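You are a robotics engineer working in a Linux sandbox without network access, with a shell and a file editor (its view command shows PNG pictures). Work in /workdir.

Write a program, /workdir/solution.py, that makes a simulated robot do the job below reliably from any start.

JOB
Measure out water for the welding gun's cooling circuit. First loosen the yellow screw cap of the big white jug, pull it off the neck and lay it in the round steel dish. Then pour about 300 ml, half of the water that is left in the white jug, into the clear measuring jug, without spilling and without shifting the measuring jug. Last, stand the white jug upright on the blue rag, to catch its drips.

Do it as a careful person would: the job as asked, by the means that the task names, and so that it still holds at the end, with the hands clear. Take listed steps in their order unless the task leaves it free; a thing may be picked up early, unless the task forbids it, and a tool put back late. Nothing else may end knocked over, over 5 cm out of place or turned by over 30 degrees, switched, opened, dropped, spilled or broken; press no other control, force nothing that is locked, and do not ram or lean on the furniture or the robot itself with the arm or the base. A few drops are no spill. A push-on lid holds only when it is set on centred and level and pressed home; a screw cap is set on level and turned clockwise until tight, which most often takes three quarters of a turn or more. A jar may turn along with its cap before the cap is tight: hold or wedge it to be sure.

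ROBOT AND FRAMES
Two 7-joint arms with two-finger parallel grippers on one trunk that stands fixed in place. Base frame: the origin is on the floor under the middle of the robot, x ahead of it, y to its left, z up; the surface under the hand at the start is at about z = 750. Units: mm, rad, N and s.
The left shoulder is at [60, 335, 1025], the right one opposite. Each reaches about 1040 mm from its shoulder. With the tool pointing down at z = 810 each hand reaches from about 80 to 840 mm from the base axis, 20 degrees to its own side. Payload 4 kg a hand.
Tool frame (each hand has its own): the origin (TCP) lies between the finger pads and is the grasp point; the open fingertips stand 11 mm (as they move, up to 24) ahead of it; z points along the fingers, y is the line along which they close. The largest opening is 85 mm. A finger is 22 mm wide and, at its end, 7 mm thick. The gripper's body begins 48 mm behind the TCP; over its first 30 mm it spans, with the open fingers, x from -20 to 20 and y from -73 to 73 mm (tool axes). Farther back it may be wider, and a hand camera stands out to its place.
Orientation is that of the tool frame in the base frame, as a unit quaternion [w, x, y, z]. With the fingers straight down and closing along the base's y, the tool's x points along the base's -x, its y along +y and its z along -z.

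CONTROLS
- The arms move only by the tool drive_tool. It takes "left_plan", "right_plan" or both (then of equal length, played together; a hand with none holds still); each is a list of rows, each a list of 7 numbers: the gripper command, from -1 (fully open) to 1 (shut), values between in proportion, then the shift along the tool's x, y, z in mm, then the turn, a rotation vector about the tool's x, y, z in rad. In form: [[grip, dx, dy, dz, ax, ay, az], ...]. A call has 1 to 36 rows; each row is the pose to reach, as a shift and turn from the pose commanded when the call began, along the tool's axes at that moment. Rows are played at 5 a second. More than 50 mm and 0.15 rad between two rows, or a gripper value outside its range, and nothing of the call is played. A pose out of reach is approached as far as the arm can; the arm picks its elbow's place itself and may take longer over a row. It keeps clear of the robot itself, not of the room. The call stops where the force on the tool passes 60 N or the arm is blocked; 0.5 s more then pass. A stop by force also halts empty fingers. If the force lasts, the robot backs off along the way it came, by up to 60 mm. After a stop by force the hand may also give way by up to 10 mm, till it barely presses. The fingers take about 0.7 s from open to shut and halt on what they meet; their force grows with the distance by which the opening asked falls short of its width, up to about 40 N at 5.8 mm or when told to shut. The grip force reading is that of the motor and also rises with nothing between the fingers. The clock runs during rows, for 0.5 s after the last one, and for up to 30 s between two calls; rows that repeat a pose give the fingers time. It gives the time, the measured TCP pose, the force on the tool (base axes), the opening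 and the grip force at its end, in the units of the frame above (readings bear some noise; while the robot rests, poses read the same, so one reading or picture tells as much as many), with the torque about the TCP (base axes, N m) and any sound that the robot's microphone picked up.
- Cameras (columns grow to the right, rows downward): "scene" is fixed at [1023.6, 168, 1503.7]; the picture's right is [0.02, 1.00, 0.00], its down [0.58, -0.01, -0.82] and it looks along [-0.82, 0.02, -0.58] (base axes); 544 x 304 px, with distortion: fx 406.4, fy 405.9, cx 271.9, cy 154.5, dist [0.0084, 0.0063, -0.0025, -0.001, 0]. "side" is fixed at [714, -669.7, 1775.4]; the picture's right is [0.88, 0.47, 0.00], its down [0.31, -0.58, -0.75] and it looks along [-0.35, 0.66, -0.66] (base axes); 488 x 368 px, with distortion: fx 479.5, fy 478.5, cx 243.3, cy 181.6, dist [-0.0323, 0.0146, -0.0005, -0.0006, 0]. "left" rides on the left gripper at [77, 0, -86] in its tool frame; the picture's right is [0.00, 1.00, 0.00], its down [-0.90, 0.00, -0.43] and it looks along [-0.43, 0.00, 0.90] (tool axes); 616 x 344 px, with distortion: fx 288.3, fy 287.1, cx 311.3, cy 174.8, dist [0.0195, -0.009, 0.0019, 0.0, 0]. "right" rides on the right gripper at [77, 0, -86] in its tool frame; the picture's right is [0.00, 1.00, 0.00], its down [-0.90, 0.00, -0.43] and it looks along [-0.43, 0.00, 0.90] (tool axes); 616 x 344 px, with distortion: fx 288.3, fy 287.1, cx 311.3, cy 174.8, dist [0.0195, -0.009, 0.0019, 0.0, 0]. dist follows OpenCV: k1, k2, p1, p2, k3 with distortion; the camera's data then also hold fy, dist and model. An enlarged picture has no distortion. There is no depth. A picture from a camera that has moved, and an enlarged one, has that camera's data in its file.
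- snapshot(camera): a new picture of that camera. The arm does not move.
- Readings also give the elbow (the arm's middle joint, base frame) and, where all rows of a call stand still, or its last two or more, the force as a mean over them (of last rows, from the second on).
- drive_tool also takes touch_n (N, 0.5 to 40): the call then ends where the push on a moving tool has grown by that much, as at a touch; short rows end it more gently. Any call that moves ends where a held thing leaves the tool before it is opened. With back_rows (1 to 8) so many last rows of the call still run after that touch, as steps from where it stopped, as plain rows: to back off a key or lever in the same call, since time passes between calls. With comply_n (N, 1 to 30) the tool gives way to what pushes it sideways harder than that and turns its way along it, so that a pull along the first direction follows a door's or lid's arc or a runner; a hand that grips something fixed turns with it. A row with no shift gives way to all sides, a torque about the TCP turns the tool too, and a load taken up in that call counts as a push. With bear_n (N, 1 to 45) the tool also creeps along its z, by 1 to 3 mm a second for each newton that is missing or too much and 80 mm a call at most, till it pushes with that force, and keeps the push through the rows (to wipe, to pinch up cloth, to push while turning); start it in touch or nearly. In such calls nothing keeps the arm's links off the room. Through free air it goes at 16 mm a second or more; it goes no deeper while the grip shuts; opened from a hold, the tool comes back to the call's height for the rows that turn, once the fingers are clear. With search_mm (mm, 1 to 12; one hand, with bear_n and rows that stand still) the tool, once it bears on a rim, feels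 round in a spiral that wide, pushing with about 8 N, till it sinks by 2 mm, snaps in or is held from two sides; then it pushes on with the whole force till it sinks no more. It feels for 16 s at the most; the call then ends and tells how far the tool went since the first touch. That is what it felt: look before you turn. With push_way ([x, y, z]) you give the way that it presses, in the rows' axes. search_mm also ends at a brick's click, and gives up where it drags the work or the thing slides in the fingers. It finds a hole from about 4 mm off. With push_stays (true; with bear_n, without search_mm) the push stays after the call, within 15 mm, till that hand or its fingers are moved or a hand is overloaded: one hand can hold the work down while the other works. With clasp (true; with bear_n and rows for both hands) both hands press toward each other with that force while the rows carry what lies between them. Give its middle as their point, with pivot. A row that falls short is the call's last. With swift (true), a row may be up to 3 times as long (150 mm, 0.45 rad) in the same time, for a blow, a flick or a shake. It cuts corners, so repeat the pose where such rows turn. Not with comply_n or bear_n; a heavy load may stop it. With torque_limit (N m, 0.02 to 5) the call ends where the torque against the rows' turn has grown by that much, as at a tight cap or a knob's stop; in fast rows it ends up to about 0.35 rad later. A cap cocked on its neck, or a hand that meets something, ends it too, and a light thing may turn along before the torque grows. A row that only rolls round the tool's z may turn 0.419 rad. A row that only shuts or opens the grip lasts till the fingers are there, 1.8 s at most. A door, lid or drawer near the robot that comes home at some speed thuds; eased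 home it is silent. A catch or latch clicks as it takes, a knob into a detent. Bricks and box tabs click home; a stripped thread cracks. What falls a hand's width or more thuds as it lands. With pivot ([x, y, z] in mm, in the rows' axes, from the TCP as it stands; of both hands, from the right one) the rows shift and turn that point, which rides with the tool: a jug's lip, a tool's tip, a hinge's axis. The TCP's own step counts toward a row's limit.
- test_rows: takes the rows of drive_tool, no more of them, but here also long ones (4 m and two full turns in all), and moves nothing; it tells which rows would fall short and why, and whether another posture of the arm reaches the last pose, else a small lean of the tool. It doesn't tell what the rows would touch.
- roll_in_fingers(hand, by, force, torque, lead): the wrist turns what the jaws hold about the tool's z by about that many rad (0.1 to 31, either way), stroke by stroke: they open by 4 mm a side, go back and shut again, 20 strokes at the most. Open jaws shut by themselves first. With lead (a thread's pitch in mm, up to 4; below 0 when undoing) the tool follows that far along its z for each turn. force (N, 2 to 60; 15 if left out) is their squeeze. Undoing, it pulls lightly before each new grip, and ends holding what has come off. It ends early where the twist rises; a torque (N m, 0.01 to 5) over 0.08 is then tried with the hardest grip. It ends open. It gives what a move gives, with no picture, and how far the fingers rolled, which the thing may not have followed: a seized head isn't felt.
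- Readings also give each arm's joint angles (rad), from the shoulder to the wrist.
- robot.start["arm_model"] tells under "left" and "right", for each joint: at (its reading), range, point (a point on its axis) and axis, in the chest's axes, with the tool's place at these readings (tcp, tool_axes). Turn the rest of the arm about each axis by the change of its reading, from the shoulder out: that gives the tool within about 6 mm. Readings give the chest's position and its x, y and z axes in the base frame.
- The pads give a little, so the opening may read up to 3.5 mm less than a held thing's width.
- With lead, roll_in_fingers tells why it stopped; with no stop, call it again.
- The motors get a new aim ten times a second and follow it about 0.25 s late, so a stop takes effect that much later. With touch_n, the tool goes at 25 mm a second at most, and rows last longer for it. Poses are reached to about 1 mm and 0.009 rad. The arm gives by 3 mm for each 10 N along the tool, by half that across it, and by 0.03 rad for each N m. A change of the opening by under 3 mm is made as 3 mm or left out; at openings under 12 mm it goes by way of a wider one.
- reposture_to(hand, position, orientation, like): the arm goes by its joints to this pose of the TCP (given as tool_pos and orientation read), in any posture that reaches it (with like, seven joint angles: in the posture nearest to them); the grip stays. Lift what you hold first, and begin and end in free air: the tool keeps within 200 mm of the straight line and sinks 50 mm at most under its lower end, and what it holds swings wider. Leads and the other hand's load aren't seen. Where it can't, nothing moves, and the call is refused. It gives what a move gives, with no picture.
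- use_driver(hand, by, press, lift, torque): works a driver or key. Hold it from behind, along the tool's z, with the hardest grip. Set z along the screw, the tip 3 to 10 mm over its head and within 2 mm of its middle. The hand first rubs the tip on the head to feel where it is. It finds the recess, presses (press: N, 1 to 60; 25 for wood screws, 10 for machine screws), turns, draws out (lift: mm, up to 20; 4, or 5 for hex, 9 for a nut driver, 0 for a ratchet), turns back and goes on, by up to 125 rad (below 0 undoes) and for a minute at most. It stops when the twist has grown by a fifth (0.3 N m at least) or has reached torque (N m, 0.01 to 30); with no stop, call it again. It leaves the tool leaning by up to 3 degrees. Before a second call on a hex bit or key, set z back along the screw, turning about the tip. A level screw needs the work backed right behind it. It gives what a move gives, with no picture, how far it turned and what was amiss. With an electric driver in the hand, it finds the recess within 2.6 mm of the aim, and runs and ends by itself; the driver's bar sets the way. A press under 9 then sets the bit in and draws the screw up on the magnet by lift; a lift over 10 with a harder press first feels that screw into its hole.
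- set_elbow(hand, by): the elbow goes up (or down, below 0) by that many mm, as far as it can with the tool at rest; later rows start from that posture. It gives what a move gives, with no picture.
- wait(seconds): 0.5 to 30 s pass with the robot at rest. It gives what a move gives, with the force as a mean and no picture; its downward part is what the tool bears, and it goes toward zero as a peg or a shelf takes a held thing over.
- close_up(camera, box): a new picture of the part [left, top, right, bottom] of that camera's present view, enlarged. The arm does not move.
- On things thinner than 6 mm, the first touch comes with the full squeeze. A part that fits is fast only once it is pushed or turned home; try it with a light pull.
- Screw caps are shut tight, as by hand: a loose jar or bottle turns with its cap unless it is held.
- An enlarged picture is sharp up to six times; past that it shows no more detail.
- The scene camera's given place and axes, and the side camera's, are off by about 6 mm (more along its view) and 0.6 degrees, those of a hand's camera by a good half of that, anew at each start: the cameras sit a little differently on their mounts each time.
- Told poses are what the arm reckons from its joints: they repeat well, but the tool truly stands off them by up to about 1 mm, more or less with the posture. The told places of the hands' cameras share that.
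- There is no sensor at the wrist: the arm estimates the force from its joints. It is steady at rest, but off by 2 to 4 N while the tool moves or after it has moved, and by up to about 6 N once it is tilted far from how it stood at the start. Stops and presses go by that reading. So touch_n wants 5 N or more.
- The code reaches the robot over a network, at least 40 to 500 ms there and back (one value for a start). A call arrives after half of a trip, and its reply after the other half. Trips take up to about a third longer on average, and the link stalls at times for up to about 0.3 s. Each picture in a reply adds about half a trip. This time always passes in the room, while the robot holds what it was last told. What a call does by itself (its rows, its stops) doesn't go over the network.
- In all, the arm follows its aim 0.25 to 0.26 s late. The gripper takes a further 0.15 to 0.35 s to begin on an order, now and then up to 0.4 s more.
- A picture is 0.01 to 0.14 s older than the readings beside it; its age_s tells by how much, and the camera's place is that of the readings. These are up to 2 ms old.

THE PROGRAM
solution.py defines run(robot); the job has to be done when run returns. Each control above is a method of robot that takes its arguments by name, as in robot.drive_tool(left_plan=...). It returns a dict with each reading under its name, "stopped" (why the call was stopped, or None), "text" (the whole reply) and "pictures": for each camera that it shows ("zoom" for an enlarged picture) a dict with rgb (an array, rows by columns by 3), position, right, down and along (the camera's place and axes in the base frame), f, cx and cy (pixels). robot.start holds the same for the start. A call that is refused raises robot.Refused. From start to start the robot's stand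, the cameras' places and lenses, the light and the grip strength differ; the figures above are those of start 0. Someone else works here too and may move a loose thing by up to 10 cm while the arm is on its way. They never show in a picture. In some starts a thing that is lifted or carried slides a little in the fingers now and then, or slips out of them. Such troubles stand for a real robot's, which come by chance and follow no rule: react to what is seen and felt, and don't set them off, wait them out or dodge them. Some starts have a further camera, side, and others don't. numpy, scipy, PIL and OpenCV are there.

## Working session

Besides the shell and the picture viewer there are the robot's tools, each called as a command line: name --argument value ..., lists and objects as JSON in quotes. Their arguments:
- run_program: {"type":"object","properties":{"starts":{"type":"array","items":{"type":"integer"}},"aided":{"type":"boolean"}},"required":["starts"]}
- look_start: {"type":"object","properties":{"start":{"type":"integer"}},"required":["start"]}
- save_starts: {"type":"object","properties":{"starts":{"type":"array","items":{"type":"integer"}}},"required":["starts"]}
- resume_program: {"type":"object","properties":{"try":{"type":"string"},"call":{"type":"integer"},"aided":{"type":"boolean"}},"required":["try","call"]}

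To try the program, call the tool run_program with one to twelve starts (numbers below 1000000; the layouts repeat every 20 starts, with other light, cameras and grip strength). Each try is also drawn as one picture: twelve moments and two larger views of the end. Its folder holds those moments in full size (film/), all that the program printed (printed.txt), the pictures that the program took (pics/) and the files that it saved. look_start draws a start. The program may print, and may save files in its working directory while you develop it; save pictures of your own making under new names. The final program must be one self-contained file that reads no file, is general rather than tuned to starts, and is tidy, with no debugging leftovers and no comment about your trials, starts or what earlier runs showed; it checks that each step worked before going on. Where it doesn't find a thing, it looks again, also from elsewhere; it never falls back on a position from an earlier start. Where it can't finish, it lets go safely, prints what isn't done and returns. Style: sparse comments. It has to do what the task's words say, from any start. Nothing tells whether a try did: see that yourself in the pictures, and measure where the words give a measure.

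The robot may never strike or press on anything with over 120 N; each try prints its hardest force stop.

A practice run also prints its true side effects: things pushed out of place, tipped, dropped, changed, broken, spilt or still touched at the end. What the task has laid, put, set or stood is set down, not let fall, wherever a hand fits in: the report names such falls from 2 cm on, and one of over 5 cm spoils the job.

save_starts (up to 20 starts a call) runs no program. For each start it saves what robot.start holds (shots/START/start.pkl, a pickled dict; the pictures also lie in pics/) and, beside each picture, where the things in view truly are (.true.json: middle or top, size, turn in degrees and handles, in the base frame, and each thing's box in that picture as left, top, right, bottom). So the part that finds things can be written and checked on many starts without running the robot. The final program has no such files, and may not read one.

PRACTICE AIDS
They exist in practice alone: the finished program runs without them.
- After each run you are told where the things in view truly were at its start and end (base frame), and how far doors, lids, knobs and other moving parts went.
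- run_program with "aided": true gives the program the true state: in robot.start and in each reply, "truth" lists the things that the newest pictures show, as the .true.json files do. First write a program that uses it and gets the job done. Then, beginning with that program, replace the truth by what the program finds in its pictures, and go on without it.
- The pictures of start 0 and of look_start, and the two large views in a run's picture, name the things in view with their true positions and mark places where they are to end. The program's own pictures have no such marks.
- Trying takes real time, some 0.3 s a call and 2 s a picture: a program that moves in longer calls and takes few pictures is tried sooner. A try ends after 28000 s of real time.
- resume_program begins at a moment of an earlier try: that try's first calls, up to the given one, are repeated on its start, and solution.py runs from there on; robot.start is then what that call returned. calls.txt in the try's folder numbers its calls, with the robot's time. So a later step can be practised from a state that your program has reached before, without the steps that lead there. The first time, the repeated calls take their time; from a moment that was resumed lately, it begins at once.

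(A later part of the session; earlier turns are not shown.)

```bash
cd /workdir; cat src/c_rig.py src/d_job.py src/dev.py; cat t4.py; cat pr.py; cat mt.py; cat ov.py
```

```text
class Rig:
    """The robot, driven by poses in the base frame."""

    def __init__(self, robot):
        self.robot, self.state = robot, robot.start
        self.grips = {"left": -1.0, "right": -1.0}
        self.camera_shift = np.zeros(3)

    def call(self, control, **arguments):
        """Runs a control and returns why it stopped, if it did."""
        try:
            self.state = getattr(self.robot, control)(**arguments)
            return self.state["stopped"]
        except self.robot.Refused as refusal:
            self.state = self.robot.wait(seconds=0.5)
            return f"refused: {refusal}"

    def pose(self, hand):
        w, x, y, z = self.state[hand + "_orientation"]
        return np.array(self.state[hand + "_tool_pos"], float), Rotation.from_quat([x, y, z, w]).as_matrix()

    def holds(self, hand, width):
        return self.grips[hand] == 1 and abs(self.state[hand + "_grip_width"] - width + 1) < 5

    def rows(self, hand, poses):
        place, axes = self.pose(hand)
        return [[self.grips[hand], *(axes.T @ (p - place)).tolist(),
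                 *Rotation.from_matrix(axes.T @ a).as_rotvec().tolist()] for p, a in poses]

    def follow(self, hand, poses, most=18, **options):
        for i in range(0, len(poses), most):
            stop = self.call("drive_tool", **{hand + "_plan": self.rows(hand, poses[i:i + most])}, **options)
            if stop:
                return stop

    def line(self, hand, place, axes=None, step=35.0, swing=6.0):
        start, start_axes = self.pose(hand)
        change = np.zeros(3) if axes is None else Rotation.from_matrix(axes @ start_axes.T).as_rotvec()
        count = int(max(np.linalg.norm(place - start) / step, np.degrees(np.linalg.norm(change)) / swing)) + 1
        return [(start + k * (place - start), Rotation.from_rotvec(k * change).as_matrix() @ start_axes)
                for k in np.arange(1, count + 1) / count]

    def move(self, hand, place, axes=None, **pace):
        stop = self.follow(hand, self.line(hand, place, axes, **pace))
        if stop or np.linalg.norm(self.pose(hand)[0] - place) > 25:
            raise Setback(f"the {hand} hand fell short: {stop}")

    def rise(self, hand, height):
        place = self.pose(hand)[0]
        if place[2] < BENCH + height - 3:
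            self.move(hand, at_height(place, height), step=20)

    def feel(self, hand, place, axes=None, force=7.0):
        """Moves slowly; returns the stop if something is touched on the way."""
        return self.follow(hand, self.line(hand, place, axes, step=4.5), touch_n=force)

    def roll(self, hand, wrist):
        """Rolls the tool about its own axis to this angle of the last joint."""
        angle = wrist - self.state[hand + "_joint angles"][6]
        steps = np.linspace(0, angle, int(abs(angle) / 0.3) + 2)[1:].tolist()
        self.call("drive_tool", **{hand + "_plan": [[self.grips[hand], 0, 0, 0, 0, 0, a] for a in steps]})

    def grip(self, hand, opening):
        self.grips[hand] = 1 - 2 * opening / 85
        self.call("drive_tool", **{hand + "_plan": [[self.grips[hand], 0, 0, 0, 0, 0, 0]] * 2})

    def reposture(self, hand, place, axes, like):
        x, y, z, w = Rotation.from_matrix(axes).as_quat().tolist()
        stop = self.call("reposture_to", hand=hand, position=place.tolist(), orientation=[w, x, y, z], like=like)
        if stop:
            raise Setback(f"the {hand} arm could not change its posture: {stop}")

    def look(self):
        return View(self.robot.snapshot(camera="left")["pictures"]["left"], self.camera_shift)


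LOOKOUTS = np.array([[480, 200, 1200], [460, 380, 1200], [470, 40, 1170], [560, 200, 1170], [380, 200, 1200]], float)
RIGHT_REST = np.array([470.0, -240.0, 1130.0])
WORK_AREA = np.array([450.0, 250.0]), (240, 550)
GRASP_HEADING, POUR_HEADING = 150.0, 160.0


class Job:
    def __init__(self, robot):
        self.rig = Rig(robot)
        self.jug = self.dish = self.cup = self.rag = None

    def make_ready(self):
        rig = self.rig
        rig.move("right", np.array([420.0, -220.0, 1190.0]))
        rig.reposture("right", RIGHT_REST, jug_axes(GRASP_HEADING) @ BAR_GRASP, [-0.5, 0.5, 0, 1.8, -1.1, 1.6, -0.8])
        rig.reposture("left", LOOKOUTS[0], downward(0), [0.3, 0.4, 0, 0.9, 0, 1.9, -0.3])

    def survey(self, name, finder):
        """Looks over the bench from one place after another until the finder gives something."""
        self.rig.rise("left", 330)
        for place in LOOKOUTS:
            self.rig.move("left", place, downward(0))
            found = finder(self.rig.look())
            if found is not None:
                return found
        raise Setback(f"{name} is not to be seen")

    def capped_jug(self, view):
        for cap in find_caps(view, CAP_MIDDLE):
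            heading, quality = find_heading([view], at_height(cap, 0))
            if quality > 0.6:
                return at_height(cap, 0), heading, view

    def cap_below(self, place, yaw):
        self.rig.move("left", at_height(place, CAP_MIDDLE + 56), downward(yaw), swing=8)
        view = self.rig.look()
        caps = [cap for cap in find_caps(view, CAP_MIDDLE) if apart(cap, place) < 25]
        if not caps:
            raise Setback("the white jug is not where it was seen")
        return caps[0], view

    def take_cap(self):
        rig = self.rig
        self.jug, heading, wide = self.survey("the white jug", self.capped_jug)
        self.dish = find_dish(wide, *WORK_AREA)[0]
        self.cup = find_cup(wide, *WORK_AREA)[0]
        self.rag = find_rag(wide, *WORK_AREA)[0]
        swing = wrap(GRASP_HEADING - heading)
        yaw = wrap(heading - 60 + swing / 2, 180) - 30 - swing / 2
        other = yaw + (90 if yaw < -30 else -90)
        rig.move("left", at_height(self.jug, 380), downward(yaw))

        # Seen from two sides, the cap shows how the camera sits on its mount.
        first, _ = self.cap_below(self.jug, yaw)
        second, across = self.cap_below(self.jug, other)
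        third, view = self.cap_below(self.jug, yaw)
        error = np.linalg.solve((downward(other) - downward(yaw))[:2, :2], (third - second)[:2])
        error = downward(yaw)[:, :2] @ error
        if apart(first, third) > 3 or np.linalg.norm(error) > 25:
            raise Setback("the white jug moved")
        rig.camera_shift = rig.camera_shift + view.axes @ error
        self.jug = at_height(third + error, 0)
        LOG('calibrated', error, 'jug', self.jug, 'heading', heading)

        rig.move("left", at_height(self.jug, CAP_MIDDLE + 50), downward(yaw))
        touched = rig.feel("left", at_height(self.jug, CAP_MIDDLE + 3), downward(yaw))
        caps = find_caps(rig.look(), CAP_MIDDLE)
        LOG('at cap', caps, touched)
        if touched:
            raise Setback("the white jug moved")
        rig.grip("left", 0)
        if not rig.holds("left", CAP_WIDTH):
            raise Setback("the cap is not in the hand")
        LOG('heading before turn', find_heading([rig.look()], self.jug))
        rig.move("left", at_height(self.jug, CAP_MIDDLE + 3), downward(yaw + swing), swing=4)
        self.heading, quality = find_heading([rig.look()], self.jug)
        LOG('heading after turn', self.heading, quality)

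    def take_bar(self):
        rig = self.rig
        axes = jug_axes(self.heading) @ BAR_GRASP
        bar, way = self.jug + jug_axes(self.heading) @ BAR, unit(axes[:, 2] * [1, 1, 0])
        rig.grips["right"] = 0.05
        rig.move("right", bar - 130 * way, axes)
        rig.move("right", bar - 65 * way, axes, step=15)
        if rig.feel("right", bar, axes, force=8):
            raise Setback("the fingers met the jug before its handle")
        rig.grip("right", 0)
        if not rig.holds("right", BAR_WIDTH):
            raise Setback("the handle is not in the hand")
        LOG('bar')

    def undo_cap(self):
        rig = self.rig
        for _ in range(3):
            stop = rig.call("roll_in_fingers", hand="left", by=-12, force=30, torque=2.0, lead=-3)
            LOG('roll', stop)
            if stop and "come off" in stop:
                break
        else:
            raise Setback("the cap does not come off")
        rig.grip("left", 0)
        rig.move("left", at_height(rig.pose("left")[0], 330), step=12)
        rig.roll("left", -0.5)
        LOG('cap off')

    def lay_cap(self):
        rig = self.rig
        rig.move("left", at_height(self.cup + [130, -100, 0], 300), downward(0))
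        rig.move("left", at_height(self.cup + [130, 100, 0], 270), downward(0))
        rig.move("left", at_height(self.dish, 250), downward(0))
        self.dish, quality = find_dish(rig.look(), self.dish, (130, 130))
        LOG('dish', self.dish, quality)
        rig.move("left", at_height(self.dish, 85), downward(0), step=25)
        LOG('dish low', find_dish(rig.look(), self.dish, (130, 130)))
        LOG('touch', rig.feel("left", at_height(self.dish, 20), downward(0), force=6), rig.pose("left")[0])
        rig.grip("left", 70)
        rig.rise("left", 150)
        rig.grips["left"] = -1.0
        rig.move("left", at_height((self.dish + self.cup) / 2 + 30 * X, 330), downward(0))
        view = rig.look()
        self.cup, quality = find_cup(view, self.cup, (130, 130))
        LOG('cup', self.cup, quality, 'cap', find_caps(view, DISH_FLOOR + 11), 'dish', find_dish(view, self.dish, (130, 130)))

    def pouring(self, tilt):
        axes = jug_axes(POUR_HEADING, tilt)
        lowest = min((np.vstack(jug_parts()) - LIP) @ axes[2])
        lip = at_height(self.cup, CUP_RIM + max(25 - lowest, 42))
        return lip + axes @ (BAR - LIP), axes @ BAR_GRASP

    def watch(self, side, height=235):
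        self.rig.move("left", *camera_pose(self.cup + 300 * toward(side) + height * Z, self.cup + 130 * Z))
        return self.rig.look()

    def pour(self):
        rig = self.rig
        LOG('watch', find_cup(self.watch(125), self.cup, (130, 130)))
        rig.move("right", rig.pose("right")[0] + 30 * Z, step=8)
        rig.move("right", at_height(rig.pose("right")[0], self.pouring(0)[0][2] - BENCH), step=15)
        LOG('lifted')
        rig.move("right", *self.pouring(0), step=20, swing=3)
        LOG('over cup')
        LOG('stop', rig.follow("right", [self.pouring(t) for t in np.arange(3, 86, 3)]))
        LOG('tilted')
        LOG('watch 90', find_cup(self.watch(90), self.cup, (130, 130)))
        LOG('watch high', find_cup(self.watch(125, 400), self.cup, (130, 130)))
        LOG('watch', find_cup(self.watch(125), self.cup, (130, 130)))
        LOG('stop', rig.follow("right", [self.pouring(t) for t in np.arange(80, -1, -4)]))

    def rag_seen(self):
        self.rig.move("left", *camera_pose(self.rag + [0, 350, 320], self.rag + 40 * Z))
        self.rag, quality, yaw = find_rag(self.rig.look(), self.rag, (130, 130))
        LOG('rag', self.rag, quality, yaw)
        return np.clip(170 + wrap(yaw - 170, 90), 150, 180)

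    def stand_jug(self):
        rig = self.rig

        def over(heading, height):
            return self.rag + height * Z + jug_axes(heading) @ BAR, jug_axes(heading) @ BAR_GRASP

        rig.move("right", *over(170, 165), step=20, swing=3)
        rig.rise("left", 300)
        heading = self.rag_seen()
        rig.move("right", *over(heading, 165), step=20, swing=3)
        rig.move("right", *over(heading, 45), step=15)
        heading = self.rag_seen()
        LOG('touch', rig.feel("right", *over(heading, -10), force=8), rig.pose("right")[0])
        self.rag_seen()
        rig.grip("right", 42)
        place, axes = rig.pose("right")
        way = unit(axes[:, 2] * [1, 1, 0])
        LOG('back', rig.feel("right", place - 50 * way))
        rig.move("right", place - 130 * way + 30 * Z)
        self.rag_seen()


def run(robot):
    job = Job(robot)
    for step in (job.make_ready, job.take_cap, job.take_bar, job.undo_cap, job.lay_cap, job.pour, job.stand_jug):
        try:
            step()
        except Setback as e:
            LOG('SETBACK', step.__name__, e)
            job.rig.call("wait", seconds=2)
            for cam in robot.start["pictures"]:
                print(cam, [(t['name'], t['centre'], t.get('tilt')) for t in robot.snapshot(camera=cam).get('truth', [])])
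            return


np.set_printoptions(precision=1, suppress=True, linewidth=200)
_rig = []
_init, _look, _call = Rig.__init__, Rig.look, Rig.call
def _i(self, robot):
    _init(self, robot); _rig.append(self)
def _l(self):
    r = self.robot.snapshot(camera="left")
    if 'truth' in r:
        print('      truth', [(t['name'][:9], [round(c) for c in t['centre']], t.get('yaw'), t.get('tilt')) for t in r['truth'] if t['name'] != 'marker pen'])
    return View(r["pictures"]["left"], self.camera_shift)
def _c(self, control, **a):
    s = _call(self, control, **a)
    if s: print('      stop', control, self.state['clock'], s)
    for l in self.state['text'].split('\n'):
        if 'sound' in l.lower() or 'heard' in l.lower(): print('      sound', self.state['clock'], l[:200])
    return s
Rig.__init__, Rig.look, Rig.call = _i, _l, _c
def LOG(*a):
    s = _rig[0].state
    print(s['clock'], *a, '| w', s['left_grip_width'], s['right_grip_width'], 'FR', s['right_wrist_force'])
from t3 import *
import glob
x=np.load('camcorr1.npy')
fs=sorted(glob.glob('runs/006_start1/pics/*_left.png'))[-28:]
def unwrap(c,a0):
    A,H=np.meshgrid(np.radians(a0+np.arange(-45,45,1.)),np.arange(0,100,.25)); r=48.5+(58.5-48.5)*(H-4)/140
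    P=np.stack([x[6]+r*np.cos(A),380+r*np.sin(A),750+H],-1); uv=proj(c,P.reshape(-1,3)).reshape(*A.shape,2).astype(np.float32)
    return cv2.remap(np.ascontiguousarray(c['rgb']),uv[...,0],uv[...,1],cv2.INTER_CUBIC).astype(float)
ref=corr(load(fs[7][:-4]),x); out=[]
vol=lambda h:np.interp(h,[4,37.5,67.5,95],[0,250,500,750])
for k,f in enumerate(fs):
    if k<8: continue
    c=corr(load(f[:-4]),x); row=[]
    for a0 in(90,270):
        g=lambda im:np.log(im[...,1]+im[...,2])-np.log(2*im[...,0])
        d=np.median(g(unwrap(c,a0))-g(unwrap(ref,a0)),1)
        st=np.array([d[max(0,i-14):i-2].mean()-d[i+2:i+14].mean() for i in range(20,380)]); i=st.argmax(); row+=[(i+20)/4,round(st[i],2)]
    print(86+4*(k//2),k%2,row,round(vol(row[2])))
    out.append(np.hstack([unwrap(c,90),unwrap(c,270)])[::-1,:,::-1])
cv2.imwrite('v/a.png',np.vstack([np.hstack(out[:10]),np.hstack(out[10:])])*1.5)
# cavity
u,w,h=np.meshgrid(np.arange(-85,85,1.5),np.arange(-58.5,59,1.5),np.arange(0,268,1.5),indexing='ij')
t=np.interp(h,[0,188,200,210,220,230,240,268],[1,1,.97,.85,.6,.3,0,0]); 
for wall in(1.5,3,4.5):
    a=21+t*64-wall; b=21+t*38-wall; rc=21+t*2-wall
    ins=(np.hypot(np.maximum(abs(u)-(a-rc),0),np.maximum(abs(w)-(b-rc),0))<rc)&(h>3)&~((u<-26+wall)&(h>120))
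    V=[]
    for th in np.radians(np.arange(95,141,4)):
        V.append(round((ins&((-u*np.sin(th)+h*np.cos(th))<np.max([-(21-wall)*np.sin(th)+hh*np.cos(th) for hh in(240,268)]))).sum()*1.5**3/1000))
    print(wall,round(ins.sum()*1.5**3/1000),dict(zip(range(95,141,4),V)))
import sys,re
for d in sys.argv[1:]:
    print('=====',d)
    last=None
    for l in open(f'runs/{d}/printed.txt'):
        l=l.rstrip()
        if l.strip().startswith('truth'):
            t=re.findall(r"\('(deionised|measuring|lid|shop rag|parts dis)', (\[.*?\]), (.*?), (.*?)\)",l)
            s=' '.join(f"{a[:4]}{b}{c},{e}" for a,b,c,e in t if a!='shop rag' or 1).replace('None,None','')
            if s!=last: print('        T',s)
            last=s
        else: print(re.sub(r'(\d\.\d\d)\d+',r'\1',l).replace('array','').replace('the force on the tool changed by as much as was asked; the commanded pose now lies on the row\'s line, as far along as the tool got','TOUCH')[:260])
import cv2,glob,sys,numpy as np,os
# mt.py rundir cols scale pattern...
d=sys.argv[1]; cols=int(sys.argv[2]); sc=float(sys.argv[3]); fs=[]
for p in sys.argv[4:]: fs+=sorted(glob.glob(f'{d}/{p}.png'))
ims=[cv2.imread(f) for f in fs]
H=max(i.shape[0] for i in ims); W=max(i.shape[1] for i in ims)
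out=[]
for f,i in zip(fs,ims):
    i=cv2.copyMakeBorder(i,0,H-i.shape[0],0,W-i.shape[1],0); i=cv2.resize(i,None,fx=sc,fy=sc,interpolation=cv2.INTER_AREA if sc<1 else cv2.INTER_CUBIC)
    cv2.putText(i,os.path.basename(f)[:-4],(4,16),0,0.5,(0,255,0),1); out.append(i)
while len(out)%cols: out.append(np.zeros_like(out[0]))
cv2.imwrite('v/a.png',np.vstack([np.hstack(out[r:r+cols]) for r in range(0,len(out),cols)]))
import json,sys,glob
exec(open('src/a_geo.py').read()+open('src/b_see.py').read())
def load(f,err=(0,0,0)):
    c=json.load(open(f+'.json')); c['rgb']=cv2.imread(f+'.png')[:,:,::-1]
    A=np.array([c['right'],c['down'],c['along']])
    # err is in world axes for downward(0)
    A0=np.array([[0,1,0],[-.903,0,-.43],[-.43,0,.903]])@downward(0).T
    v=View(c,A0@np.array(err,float)); v.rgb=c['rgb']; return v
def over(v,base,axes,sc=2):
    im=cv2.resize(v.rgb[:,:,::-1],None,fx=sc,fy=sc,interpolation=cv2.INTER_CUBIC)
    for p in jug_parts():
        h=cv2.convexHull(((v.pixel(base+p@axes.T)+.5)*sc).astype(np.int32)); cv2.polylines(im,[h],True,(0,255,0),1)
    return im
if __name__=='__main__':
    d='runs/008_start2/pics/'; e=(4.7,.6,0); J=np.array([400,100,750.])
    ims=[over(load(d+n,e),J,jug_axes(h),1.5) for n,h in(('007_left',90),('011_left',90),('013_left',90),('025_left',146))]
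    ims+=[over(load(d+'091_left',e),np.array([361,-138,754.]),jug_axes(195),1.5),over(load('runs/011_start2/pics/056_right'),np.array([402,96,750.]),jug_axes(149),1.5)]
    cv2.imwrite('v/a.png',np.vstack([np.hstack(ims[i:i+2]) for i in(0,2,4)]))
```

```bash
cd /workdir; python3 pr.py 008_start0 008_start2; cat kin.py k3.py; ls runs; ls runs/008_start2; cat runs/008_start2/calls.txt | head -100
```

```text
===== 008_start0
        T deio[450, 150, 884]-90.0,0 meas[445, 430, 822]0.0,0 shop[413, -92, 753] lid[450, 150, 1010]-90.0,0
34.2 calibrated [ 8.6 -5.5  0. ] jug [450.6 148.3 750. ] heading 92.0 | w 85.3 85.3 FR [0.7, 0.5, -0.8]
38.1 at cap [([ 448.4,  149. , 1010. ])] None | w 85.3 85.3 FR [1.5, -0.2, -0.2]
40.7 heading before turn (np.float64(90.0), np.float64(0.94)) | w 47.6 85.3 FR [1.6, -0.2, -0.2]
        T deio[450, 147, 884]-32.0,0 meas[445, 430, 822]0.0,0 shop[413, -92, 753] lid[450, 147, 1010]-32.0,0
44.6 heading after turn 150.0 0.88 | w 47.6 85.3 FR [1.6, -0.2, -0.3]
55.0 bar | w 47.6 23.9 FR [-0.3, -1.0, -2.0]
      stop roll_in_fingers 93.5 it has come off its thread and is still held
93.5 roll it has come off its thread and is still held | w 46.8 23.9 FR [0.2, 1.0, -0.7]
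98.8 cap off | w 46.8 23.9 FR [-0.7, -1.4, -1.0]
        T deio[450, 144, 884]-30.0,0 meas[445, 430, 822]0.0,0 shop[413, -92, 753] lid[414, 635, 1007]-102.0,0 part[420, 630, 771]-90.0,0
104.3 dish [422.2 626.7 750. ] 0.86 | w 46.3 23.9 FR [0.9, -1.7, -0.1]
        T deio[451, 144, 884]-30.0,0 meas[445, 430, 822]0.0,0 shop[413, -92, 753] lid[421, 628, 842]-102.0,0 part[420, 630, 771]-90.0,0
106.6 dish low (([425. , 628.3, 750. ]), 0.60) | w 46.3 23.9 FR [1.0, -0.7, -0.7]
      stop drive_tool 110.3 stopped in row 14 (left hand): TOUCH
110.3 touch stopped in row 14 (left hand): TOUCH [421.8 626.4 785.8] | w 46.3 23.9 FR [0.5, 0.4, 0.3]
        T deio[451, 145, 884]-30.0,0 meas[445, 430, 822]0.0,0 shop[413, -92, 753] lid[422, 629, 775]-102.0,0 part[420, 630, 771]-90.0,0
115.7 cup [432. 429. 750.] 0.78 cap [([425.2, 629.6, 775. ])] dish (([424.4, 626.7, 750. ]), 0.88) | w 85.3 23.9 FR [0.0, 0.0, 0.1]
        T deio[450, 145, 884]-30.0,0 meas[445, 430, 822]0.0,0 shop[413, -92, 753] lid[422, 629, 775]-102.0,0 part[420, 630, 771]-90.0,0
121.9 watch (([430. , 432.3, 750. ]), 0.52) | w 85.3 23.9 FR [-0.4, -0.9, 0.9]
127.2 lifted | w 85.3 23.9 FR [-0.6, -1.3, -9.1]
131.6 over cup | w 85.3 23.9 FR [2.2, -1.9, -8.3]
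      stop drive_tool 135.9 stopped in row 18 (right hand): the arm was blocked; the commanded pose is now the measured one
135.9 stop stopped in row 18 (right hand): the arm was blocked; the commanded pose is now the measured one | w 85.3 23.9 FR [2.0, -2.5, -6.7]
135.9 tilted | w 85.3 23.9 FR [2.0, -2.5, -6.7]
        T deio[541, 382, 928]-10.0,49 meas[416, 443, 822]14.0,0 shop[413, -92, 753] lid[422, 629, 775]-102.0,0 part[420, 630, 771]-90.0,0
137.7 watch 90 (([402. , 442.3, 750. ]), 0.62) | w 85.3 23.9 FR [0.4, -0.2, -7.0]
        T deio[542, 382, 926]-10.0,49 meas[415, 443, 822]14.0,0 shop[413, -92, 753] lid[422, 629, 775]-102.0,0 part[420, 630, 771]-90.0,0
140.2 watch high (([401. , 437.3, 750. ]), 0.60) | w 85.3 23.9 FR [0.7, 0.3, -6.1]
        T deio[541, 382, 926]-10.0,49 meas[414, 443, 822]14.0,0 shop[413, -92, 753] lid[422, 629, 775]-102.0,0 part[420, 630, 771]-90.0,0
142.1 watch (([398.3, 441.7, 750. ]), 0.49) | w 85.3 23.9 FR [0.7, -1.4, -7.1]
      stop drive_tool 143.8 refused: row 1 steps farther than a row can; nothing moved
143.8 stop refused: row 1 steps farther than a row can; nothing moved | w 85.3 23.9 FR [0.7, -1.4, -6.8]
        T deio[406, -92, 1045]-10.0,0 meas[404, 440, 822]8.0,0 shop[413, -92, 753]
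156.8 rag [413.3 -91.7 753. ] 0.95 0 | w 85.3 23.9 FR [0.4, -0.3, -8.2]
        T deio[416, -96, 927]0.0,1 meas[404, 440, 822]8.0,0 shop[413, -92, 753]
162.4 rag [411.7 -90.  753. ] 0.50 0 | w 85.3 23.9 FR [0.2, -1.9, -7.9]
      stop drive_tool 165.7 stopped in row 12 (right hand): TOUCH
165.7 touch stopped in row 12 (right hand): TOUCH [482.8 -91.5 930.3] | w 85.3 23.9 FR [2.2, -0.5, -5.0]
        T deio[415, -94, 889]0.0,1 meas[404, 440, 822]8.0,0 shop[412, -92, 753]
166.5 rag [410. -90. 753.] 0.33 0 | w 85.3 23.9 FR [1.5, -0.9, -4.9]
171.3 back None | w 85.3 42.1 FR [-0.2, -0.2, 2.2]
        T deio[416, -96, 888]0.0,0 meas[404, 440, 822]8.0,0 shop[412, -92, 753]
173.3 rag [410. -90. 753.] 0.33 0 | w 85.3 42.1 FR [0.9, 1.0, 0.9]
===== 008_start2
        T deio[400, 100, 884]-90.0,0 meas[395, 380, 822]0.0,0 shop[363, -142, 753] lid[400, 100, 1010]-90.0,0
38.6 calibrated [4.7 0.6 0. ] jug [400.8  99.5 750. ] heading 94.0 | w 85.3 85.3 FR [-2.4, 0.1, 1.1]
43.1 at cap [([ 401.5,   99.9, 1010. ])] None | w 85.3 85.3 FR [-2.5, 0.5, 1.1]
45.5 heading before turn (np.float64(90.0), np.float64(0.87)) | w 47.3 85.3 FR [-2.4, 0.5, 1.0]
        T deio[400, 98, 884]-34.0,0 meas[395, 380, 822]0.0,0 shop[363, -142, 753] lid[400, 98, 1010]-34.0,0
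49.9 heading after turn 152.0 0.83 | w 47.3 85.3 FR [-2.4, 0.5, 1.1]
61.0 bar | w 47.3 23.5 FR [-4.7, -2.3, 3.8]
      stop roll_in_fingers 99.1 it has come off its thread and is still held
99.1 roll it has come off its thread and is still held | w 47.3 23.5 FR [-1.6, -0.2, 1.8]
105.1 cap off | w 47.3 23.5 FR [-2.7, -0.1, 2.5]
        T deio[402, 96, 884]-31.0,0 meas[395, 380, 822]0.0,0 shop[363, -142, 753] lid[368, 575, 996]-97.0,1 part[370, 580, 771]-90.0,0
111.3 dish [371.1 578.9 750. ] 0.86 | w 47.3 23.5 FR [-2.3, 0.8, 2.7]
        T deio[402, 96, 884]-31.0,0 meas[395, 380, 822]0.0,0 shop[363, -142, 753] lid[372, 578, 831]-97.0,1 part[370, 580, 771]-90.0,0
114.0 dish low (([371.1, 578.9, 750. ]), 0.50) | w 47.3 23.5 FR [-0.3, 1.0, 1.6]
      stop drive_tool 118.0 stopped in row 14 (left hand): TOUCH
118.0 touch stopped in row 14 (left hand): TOUCH [371.8 579.7 785.7] | w 47.3 23.5 FR [-0.8, 2.3, 1.9]
        T deio[402, 95, 884]-31.0,0 meas[395, 380, 822]0.0,0 shop[363, -142, 753] lid[372, 580, 775]-98.0,0 part[370, 580, 771]-90.0,0
123.8 cup [381.  381.7 750. ] 0.74 cap [([373.9, 579.1, 775. ])] dish (([371.1, 577.2, 750. ]), 0.86) | w 84.7 23.5 FR [-0.9, 1.7, 1.8]
130.5 watch (([381.3, 380.7, 750. ]), 0.51) | w 84.7 23.5 FR [-1.2, 2.0, 1.3]
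136.5 lifted | w 84.7 24.1 FR [-0.7, 0.3, -6.0]
140.3 over cup | w 84.7 24.1 FR [-1.7, -0.4, -8.4]
148.4 stop None | w 84.7 24.1 FR [-2.4, -0.6, -6.9]
148.4 tilted | w 84.7 24.1 FR [-2.4, -0.6, -6.9]
        T deio[514, 323, 1016]27.0,79 meas[416, 460, 822]5.0,0 shop[363, -142, 753] lid[372, 581, 775]-98.0,0 part[370, 581, 771]-90.0,0
150.5 watch 90 (([400.7, 459. , 750. ]), 0.51) | w 84.7 24.1 FR [-1.6, 0.5, -7.6]
153.4 watch high (([401.7, 457. , 750. ]), 0.45) | w 84.7 24.1 FR [-1.0, -0.7, -8.8]
        T deio[514, 326, 1015]27.0,78 meas[416, 460, 822]5.0,0 shop[363, -142, 753] lid[372, 581, 775]-98.0,0 part[370, 581, 771]-90.0,0
155.9 watch (([402. , 459.7, 750. ]), 0.40) | w 84.7 24.1 FR [-4.2, 0.2, -7.4]
163.4 stop None | w 84.7 24.1 FR [-1.9, 1.2, -7.3]
        T deio[358, -152, 1039]5.0,7 meas[416, 460, 822]5.0,0 shop[363, -142, 753]
176.0 rag [ 365.  -141.7  753. ] 0.95 0 | w 84.7 24.4 FR [-0.3, 0.6, -6.7]
        T deio[366, -153, 918]15.0,7 meas[416, 460, 822]5.0,0 shop[363, -142, 753]
182.7 rag [ 363.3 -140.   753. ] 0.41 0 | w 84.7 24.4 FR [-0.1, -0.4, -6.4]
      stop drive_tool 185.8 stopped in row 9 (right hand): TOUCH
185.8 touch stopped in row 9 (right hand): TOUCH [ 435.3 -141.1  941.7] | w 84.7 24.4 FR [-1.3, 1.2, -2.7]
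        T deio[366, -151, 892]15.0,7 meas[416, 460, 822]5.0,0 shop[362, -143, 753]
186.8 rag [ 363.3 -141.7  753. ] 0.31 0 | w 84.7 24.4 FR [-0.4, 0.8, -3.1]
193.2 back None | w 84.7 42.3 FR [-1.5, -0.2, 3.4]
        T deio[361, -138, 888]15.0,0 meas[416, 460, 822]5.0,0 shop[362, -144, 753]
195.8 rag [ 363.3 -141.7  753. ] 0.28 0 | w 84.7 42.3 FR [0.5, 1.1, 1.4]
import numpy as np, pickle
from scipy.spatial.transform import Rotation as Rot
from scipy.optimize import least_squares
from lib0 import *
S=pickle.load(open('/workdir/shots/0/start.pkl','rb'))
C=np.array([0,0,1024.8])
def fk(h,q):
    m=S['arm_model'][h]; R=np.eye(3); t=np.zeros(3); pts=[]; ax=[]
    for a,p,w,qi in zip(m['at'],m['point'],m['axis'],q):
        p=np.array(p); w=np.array(w)/np.linalg.norm(w)
        pts.append(R@p+t+C); ax.append(R@w)
        Ri=Rot.from_rotvec(w*(qi-a)).as_matrix()
        t=t+R@(p-Ri@p); R=R@Ri
    return R@np.array(m['tcp'])+t+C, R@np.array(m['tool_axes']).T, np.array(pts), np.array(ax)
def ik(h,p,R,q0,w=0.02):
    rg=np.array(S['arm_model'][h]['range']); q0=np.clip(q0,rg[:,0]+1e-3,rg[:,1]-1e-3)
    def f(q):
        a,B,_,_=fk(h,q)
        return np.r_[(a-p)/100,Rot.from_matrix(B@R.T).as_rotvec()*2,w*(q-q0)]
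    s=least_squares(f,q0,bounds=(rg[:,0],rg[:,1]))
    return s.x,np.linalg.norm(s.fun[:6])
if __name__=='__main__':
    np.set_printoptions(precision=2,suppress=True,linewidth=150)
    for h in('left','right'):
        p,R,pts,ax=fk(h,np.zeros(7)); print(h,p,R,pts,ax,sep='\n')
    for pitch in (0,20,35):
      for sg in (1,-1):
       for pd in (1,-1):
        print('pitch',pitch,'camera','up' if sg>0 else 'down','pour toward x',pd)
        a=np.radians(pitch); R0=axes([0,np.cos(a),-np.sin(a)],[sg,0,0])
        best=None
        for q7 in(-2,0,2):
            q,e=ik('right',np.array([450,30,921]),R0,np.array([0,0.6,0,1.9,1.2,1.4,q7]))
            if best is None or e<best[1]-1e-3: best=(q,e)
        q,e=best; print('  grasp',q,round(e,3),fk('right',q)[2][3])
        for th in (0,30,60,90,115):
            T=Rot.from_rotvec([0,pd*np.radians(th),0]).as_matrix()
            lip=np.array([445,400,1100-th*1.3]); p=lip+T@np.array([-pd*19,-70,-97])
            q,e=ik('right',p,T@R0,q); print('  ',th,q,round(e,3),fk('right',q)[2][[3,5]].ravel())
from kin import *
np.set_printoptions(precision=2,suppress=True,linewidth=170)
def tau(h,q,m=0.75,off=np.zeros(3)):
    p,R,pts,ax=fk(h,np.array(q)); sh,el,wr=pts[1],pts[3],pts[5]
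    parts=[(1.16,sh+.24*(el-sh)),(1.16,sh+.78*(el-sh)),(.93,el+.25*(wr-el)),(.68,el+.86*(wr-el)),(.68,wr+.15*(p-wr)),(.5,wr+.45*(p-wr)),(1.1,wr+.72*(p-wr)),(m,p+off)]
    return sum(np.cross(c-sh,[0,0,-9.81*k])/1000 for k,c in parts)@ax[1]
if __name__=='__main__':
    o=lambda l,H=160:az(H)*l
    print('ok',tau('right',[0.663,0.969,-0.103,0.468,-1.082,1.021,-1.911],off=o(75)),tau('right',[0.661,0.937,-0.188,0.815,-1.216,0.843,-1.581],off=o(75)))
    print('bad',tau('right',[0.642,1.037,-0.124,0.469,-1.098,1.011,-1.843],off=o(75)),tau('right',[0.703,0.939,-0.091,0.784,-1.086,0.808,-1.466],off=o(45)))
    print('006',tau('right',[1.62,0.92,0.595,1.15,-2.131,-0.792,0.25],off=o(-45,125)))
    def at(head,th,lip,pitch=15):
        T=jugR(head,th); return np.array(lip)+T@np.array([-89,0,-90.]),T@graspR(25,pitch)
    for M in ([380,380],[430,430],[430,510],[500,490]):
      for head in(160,145,130,115):
        q=np.array([0.55,0.8,-0.2,1.2,-1.3,0.85,-1.3]); out=[]
        for th in (45,60,75,90,105,120):
            t=np.radians(th); z=930+max(66*np.sin(t)+268*np.cos(t),66*np.sin(t)+73*np.cos(t),15)
            q,e=ik('right',*at(head,th,[*M,z]),q); out.append(abs(tau('right',q,off=o(-45,head))) if e<.02 else -1)
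        print(M,head,np.array(out),q,fk('right',q)[2][5].round())
    # centre of mass
    u,w,h=np.meshgrid(np.arange(-85,85,2),np.arange(-58,59,2),np.arange(0,268,2),indexing='ij')
    t=np.interp(h,[0,188,200,210,220,230,240,268],[1,1,.97,.85,.6,.3,0,0]); a=21+t*64-2; b=21+t*38-2; rc=21+t*2-2
    ins=(np.hypot(np.maximum(abs(u)-(a-rc),0),np.maximum(abs(w)-(b-rc),0))<rc)&(h>3)&~((u<-24)&(h>120)); u,h=u[ins],h[ins]
    for V in(600,300):
      for th in(0,20,35,45,60,75,85,95,105,115):
        t=np.radians(th); i=np.argsort(-u*np.sin(t)+h*np.cos(t))[:V*1000//8]
        c=(np.array([u[i].mean(),h[i].mean()])*V+np.array([5,120])*150)/(V+150)
        print(V,th,c.round(),[round((V+150)*9.81e-6*((c[0]+70)*np.cos(t)+(c[1]-g)*np.sin(t)),2) for g in(140,160,180)])
002_start1
003_start1
004_start1
005_start1
006_start1
007_start1
008_start0
008_start2
009_start0
010_start0
011_start2
calls.txt
film
film.png
pics
printed.txt
solution.py
1 2.7 s drive_tool
2 14.3 s reposture_to
3 24.0 s reposture_to
4 25.0 s drive_tool
5 25.3 s snapshot
6 30.1 s drive_tool
7 31.3 s drive_tool
8 31.6 s snapshot
9 34.9 s drive_tool
10 35.2 s snapshot
11 38.6 s drive_tool
12 38.9 s snapshot
13 40.1 s drive_tool
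14 43.1 s drive_tool
15 43.4 s snapshot
16 45.5 s drive_tool
17 45.8 s snapshot
18 49.9 s drive_tool
19 50.2 s snapshot
20 53.6 s drive_tool
21 55.4 s drive_tool
22 59.2 s drive_tool
23 61.0 s drive_tool
24 99.1 s roll_in_fingers
25 100.3 s drive_tool
26 102.2 s drive_tool
27 105.1 s drive_tool
28 107.3 s drive_tool
29 109.3 s drive_tool
30 111.3 s drive_tool
31 111.5 s snapshot
32 114.0 s drive_tool
33 114.2 s snapshot
34 118.0 s drive_tool
35 119.6 s drive_tool
36 121.6 s drive_tool
37 123.8 s drive_tool
38 124.1 s snapshot
39 128.9 s drive_tool
40 130.5 s drive_tool
41 130.8 s snapshot
42 132.9 s drive_tool
43 136.5 s drive_tool
44 140.3 s drive_tool
45 144.9 s drive_tool
46 148.4 s drive_tool
47 150.5 s drive_tool
48 150.8 s snapshot
49 153.4 s drive_tool
50 153.7 s snapshot
51 155.9 s drive_tool
52 156.2 s snapshot
53 161.9 s drive_tool
54 163.4 s drive_tool
55 168.6 s drive_tool
56 171.0 s drive_tool
57 172.6 s drive_tool
58 176.0 s drive_tool
59 176.3 s snapshot
60 178.3 s drive_tool
61 181.7 s drive_tool
62 182.7 s drive_tool
63 183.1 s snapshot
64 185.8 s drive_tool
65 186.8 s drive_tool
66 187.1 s snapshot
67 189.2 s drive_tool
68 193.2 s drive_tool
69 194.7 s drive_tool
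70 195.8 s drive_tool
71 196.1 s snapshot
```

View /workdir/start0/pics/000_scene.png

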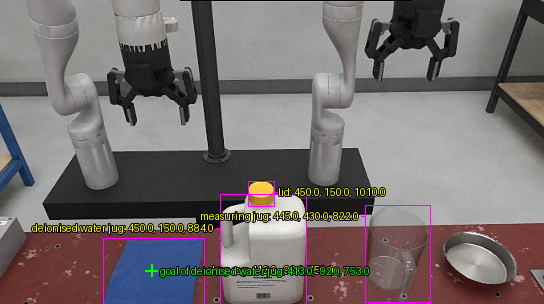

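```bash
cd /workdir; cat lib0.py | head -60; cat k4.py; cat x1.py; python3 k3.py | head -24; cat runs/006_start1/pics/100_left.json; nproc
```

```text
import numpy as np, cv2, pickle, time
from scipy.spatial.transform import Rotation as Rot
def pose(r,h):
    q=r[h+'_orientation']
    return np.array(r[h+'_tool_pos'],float), Rot.from_quat([q[1],q[2],q[3],q[0]]).as_matrix()
def quat(R):
    q=Rot.from_matrix(R).as_quat(); return [float(q[3]),float(q[0]),float(q[1]),float(q[2])]
def axes(z,y):
    z=np.array(z,float); z/=np.linalg.norm(z); y=np.array(y,float); y-=z*(y@z); y/=np.linalg.norm(y)
    return np.column_stack([np.cross(y,z),y,z])
def proj(c,P):
    d=np.atleast_2d(P)-c['position']
    x=d@c['right']/(d@c['along']); y=d@c['down']/(d@c['along'])
    k=c.get('dist')
    if k is not None:
        r2=x*x+y*y; s=1+k[0]*r2+k[1]*r2**2+k[4]*r2**3
        x,y=x*s+2*k[2]*x*y+k[3]*(r2+2*x*x), y*s+k[2]*(r2+2*y*y)+2*k[3]*x*y
    return np.column_stack([c['cx']+c['f']*x,c['cy']+c.get('fy',c['f'])*y])
def zoom(robot,cam,c,P,rad):
    u=proj(c,P)[0]; d=(np.array(P)-c['position'])@c['along']; s=rad*c['f']/d
    H,W=c['rgb'].shape[:2]
    box=[max(0,u[0]-s),max(0,u[1]-s),min(W,u[0]+s),min(H,u[1]+s)]
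    return robot.close_up(camera=cam,box=[int(round(b)) for b in box])
def rows(p0,R0,p1,R1,g,step=40,ang=0.12,n=None):
    d=R0.T@(np.array(p1)-p0); a=Rot.from_matrix(R0.T@R1).as_rotvec()
    n=n or max(1,int(np.ceil(max(np.linalg.norm(d)/step,np.linalg.norm(a)/ang))))
    return [[g,*(d*k/n).tolist(),*(a*k/n).tolist()] for k in range(1,n+1)]
def truth(r,name):
    for t in r['truth']:
        if t['name']==name: return t
class Bot:
    def __init__(s,robot):
        s.robot=robot; s.r=robot.start; s.g={h:(-1 if s.r[h+'_grip_width']>80 else 1) for h in('left','right')}
    def keep(s,r,tag=''):
        if 'left_tool_pos' in r: s.r=r
        if r.get('stopped'): print('  STOPPED',r['stopped'])
        return r
    def pose(s,h): return pose(s.r,h)
    def path(s,h,poses,g=None,**kw):
        if g is not None: s.g[h]=g
        for i in range(0,len(poses),36):
            p0,R0=s.pose(h)
            pl=[[s.g[h],*(R0.T@(p-p0)).tolist(),*Rot.from_matrix(R0.T@R).as_rotvec().tolist()] for p,R in poses[i:i+36]]
            r=s.keep(s.robot.drive_tool(**{h+'_plan':pl},**kw))
            if r['stopped']: break
        return r
    def move(s,h,p,R=None,g=None,step=40,ang=0.12,**kw):
        p0,R0=s.pose(h); R=R0 if R is None else R; p=np.array(p,float)
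        a=Rot.from_matrix(R@R0.T).as_rotvec()
        n=max(1,int(np.ceil(max(np.linalg.norm(p-p0)/step,np.linalg.norm(a)/ang))))
        return s.path(h,[(p0+(p-p0)*k/n,Rot.from_rotvec(a*k/n).as_matrix()@R0) for k in range(1,n+1)],g,**kw)
    def grip(s,h,g,n=2):
        s.g[h]=g
        return s.keep(s.robot.drive_tool(**{h+'_plan':[[g,0,0,0,0,0,0]]*n}))
    def show(s,h,tag=''):
        r=s.r
        print(tag,h,'t',r['clock'],r[h+'_tool_pos'],r[h+'_orientation'],'F',r[h+'_wrist_force'],'T',r[h+'_ft_torque'],'w',r[h+'_grip_width'],r[h+'_grip_force'],'q',r[h+'_joint angles'])
    def snap(s,c): return s.robot.snapshot(camera=c)['pictures'][c]
    def wait(s,t): return s.keep(s.robot.wait(seconds=t))
def rot(ax,a): return Rot.from_rotvec(np.array(ax,float)*a).as_matrix()
from k3 import *
def gL(delta=25,pitch=15):
    d=az(90-delta); p=np.radians(pitch); return axes(d*np.cos(p)-Z*np.sin(p),np.cross(Z,d))
def at(head,th,lip):
    T=jugR(head,th); return np.array(lip)+T@np.array([-89,0,-95.]),T@gL()
qL=np.array([0.1,1.0,0.12,1.46,0.95,1.59,0.62]); qR=np.array([-0.13,1.01,-0.12,1.46,-0.95,1.59,-0.62])
for J in([450,100],[450,150],[400,100],[490,0],[490,250],[320,50],[320,200]):
  for H in(175,185):
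    T=jugR(H); G=np.array([*J,750])+T@[-70,0,171]
    for h,R,q0 in(('left',T@gL(),qL),('right',T@graspR(25,15),qR)):
        d=R[:,2]*[1,1,0]
        q,e=ik(h,G,R,q0); q2,e2=ik(h,G-110*d+[0,0,30],R,q); print(J,H,h,q,round(e,3),'stage',q2[[3,5]],round(e2,3),round(tau(h,q),1))
print()
for M in ([380,380],[430,430],[430,510],[500,490],[300,300],[300,450]):
  for head in(180,200,220):
    q=qL.copy(); out=[]; q6=[]
    for th in (30,45,60,75,90,105,125):
        t=np.radians(th); z=935+max(66*np.sin(t)+268*np.cos(t),66*np.sin(t)+73*np.cos(t),15)
        q,e=ik('left',*at(head,th,[*M,z]),q); out.append(abs(tau('left',q)) if e<.02 else -1); q6.append(q[5])
    print(M,head,np.array(out).round(),np.array(q6),q,fk('left',q)[2][[3,5]].round().ravel())
print()
for G in([413,-92],[363,-142],[363,-242],[463,-142],[300,-142]):
  for head in(180,210):
    T=jugR(head); q,e=ik('left',np.array([*G,753])+T@[-70,0,171],T@gL(),qL); print(G,head,q,round(e,3),round(tau('left',q),1))
q0=np.array([0.8,0.3,0,1.5,0,1.4,1.0])
for M in ([380,380],[430,430],[430,510],[500,490],[300,300],[300,450]):
  for a in(225,245,270):
    M3=np.array([*M,750.]); p,R=camera_pose(M3+300*az(a)+[0,0,250],M3+[0,0,130],Z)
    q,e=ik('right',p,R,q0); print(M,a,p.round(),q,round(e,3),round(tau('right',q,0),1),fk('right',q)[2][[3,5]].round().ravel())
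def run(robot):
    j=Job(robot); rig=j.rig; rig.grips['right']=1.0; j.cup=np.array([381,381.7,750.])
    def rep(tag):
        r=robot.snapshot(camera='right'); p,R=rig.pose('right'); s=rig.state
        T={t['name']:t for t in r['truth']}; t=T.get('deionised water jug')
        A=R@BAR_GRASP.T
        print(tag,s['clock'],p,'w',s['right_grip_width'],s['right_grip_force'],'F',s['right_wrist_force'],s['right_ft_torque'],'jug',t and (A.T@(np.array(t['centre'])-p)+BAR,A.T@(np.array(t['handles'][0])-p)+BAR,t['yaw'],t['tilt']),'cup',T.get('measuring jug',{}).get('centre'))
    rep('start')
    rig.move("right", rig.pose("right")[0] + 30 * Z, step=8); rep('30')
    rig.move("right", at_height(rig.pose("right")[0], j.pouring(0)[0][2] - BENCH), step=15); rep('up')
    L=rig.line("right", *j.pouring(0), step=20, swing=3)
    for i in range(0,len(L),5):
        rig.follow('right',L[i:i+5]); rep('carry')
    for t in range(9,90,9):
        s=rig.follow('right',[j.pouring(a) for a in (t-6,t-3,t)]); rep(t)
ok 34.20830936162035 33.55730472471778
bad 35.03500031170317 34.287874670680786
006 29.179823704310028
[380, 380] 160 [29.91 29.5  29.11 28.89 27.98 27.46] [ 1.59  0.73  0.48  1.6  -0.85 -0.47 -0.58] [ 194.  159. 1142.]
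[380, 380] 145 [27.2  26.33 25.11 24.36 23.97 24.54] [ 2.04  1.2   1.44  1.44 -0.49  0.2  -1.65] [ 144.  215. 1142.]
[380, 380] 130 [21.69 21.29 22.03 23.43 25.03 26.85] [ 2.    1.34  1.6   1.15 -0.33  0.68 -2.02] [ 109.  282. 1142.]
[380, 380] 115 [19.32 21.05 23.11 25.38 28.   30.83] [ 1.84  1.42  1.74  0.69 -0.36  1.23 -2.18] [  93.  355. 1142.]
[430, 430] 160 [33.91 33.36 32.76 32.28 31.06 29.85] [ 1.63  0.92  0.78  1.35 -0.72 -0.21 -0.88] [ 244.  209. 1142.]
[430, 430] 145 [30.98 30.44 29.69 28.99 28.56 28.85] [ 1.85  1.23  1.39  1.17 -0.38  0.29 -1.77] [ 194.  265. 1142.]
[430, 430] 130 [26.94 26.72 27.15 28.11 29.58 31.36] [ 1.79  1.35  1.52  0.82 -0.25  0.79 -2.1 ] [ 159.  332. 1142.]
[430, 430] 115 [24.35 25.8  27.67 29.88 32.85 -1.  ] [ 1.49  1.4   1.74  0.03 -0.41  1.49 -2.31] [ 142.  392. 1140.]
[430, 510] 160 [-1.   37.15 36.38 35.63 34.58 33.58] [ 1.66  1.16  1.09  0.97 -0.46  0.12 -1.45] [ 244.  289. 1142.]
[430, 510] 145 [34.63 34.38 34.06 33.81 34.06 34.72] [ 1.67  1.3   1.33  0.68 -0.17  0.58 -2.03] [ 194.  345. 1142.]
[430, 510] 130 [31.59 32.04 32.85 34.08 36.44 -1.  ] [ 1.46  1.4   1.63  0.03 -0.36  1.19 -2.24] [ 161.  390. 1137.]
[430, 510] 115 [30.17 31.92 34.29 -1.   -1.   -1.  ] [ 1.5   1.43  2.2   0.03 -0.87  1.32 -2.33] [ 143.  394. 1127.]
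[500, 490] 160 [-1.   -1.   37.76 36.38 35.31 34.51] [ 1.52  1.16  1.04  0.94 -1.19  0.09 -0.66] [ 314.  269. 1142.]
[500, 490] 145 [36.29 36.01 35.58 35.1  34.93 35.13] [ 1.57  1.29  1.28  0.69 -0.19  0.48 -1.95] [ 264.  325. 1142.]
[500, 490] 130 [33.33 33.56 34.02 34.82 36.62 -1.  ] [ 1.37  1.4   1.53  0.03 -0.28  1.11 -2.21] [ 230.  376. 1138.]
[500, 490] 115 [31.35 32.8  34.81 -1.   -1.   -1.  ] [ 1.4   1.42  2.16  0.03 -0.84  1.25 -2.3 ] [ 209.  383. 1127.]
600 0 [ 1. 39.] [np.float64(0.52), np.float64(0.52), np.float64(0.52)]
600 20 [21. 43.] [np.float64(0.38), np.float64(0.33), np.float64(0.28)]
600 35 [33. 49.] [np.float64(0.24), np.float64(0.15), np.float64(0.07)]
600 45 [38. 53.] [np.float64(0.11), np.float64(0.01), np.float64(-0.1)]
600 60 [45. 62.] [np.float64(-0.07), np.float64(-0.2), np.float64(-0.33)]
{"position": [431.1, 655.0, 986.1], "right": [1.0, -0.0034, -0.0041], "down": [0.0031, -0.2559, 0.9667], "along": [-0.0044, -0.9667, -0.2559], "f": 288.3, "cx": 311.3, "cy": 174.8, "fy": 287.1, "dist": [0.0195, -0.009, 0.0019, 0.0, 0], "model": "radial", "age_s": 0.019}2
```

```bash
cd /workdir; python3 mt.py runs/008_start2/pics 2 1.3 054_left 063_left 066_left 068_left; cp v/a.png v/b.png; python3 mt.py runs/006_start1/pics 2 1.3 080_left 09[0-9]_left; ls runs/006_start1/pics | grep png | tr '\n' ' '; ls runs/007_start1/pics | grep png | tr '\n' ' '
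```

```text
064_left.png 066_left.png 069_left.png 071_left.png 074_left.png 076_left.png 079_left.png 081_left.png 084_left.png 086_left.png 088_left.png 091_left.png 093_left.png 096_left.png 098_left.png 100_left.png 103_left.png 105_left.png 107_left.png 110_left.png 112_left.png 114_left.png 117_left.png 119_left.png 121_left.png 124_left.png 126_left.png 128_left.png 066_left.png 067_zoom.png 068_zoom.png 072_zoom.png 075_zoom.png 076_left.png 079_zoom.png 082_zoom.png 083_left.png 086_zoom.png 
```

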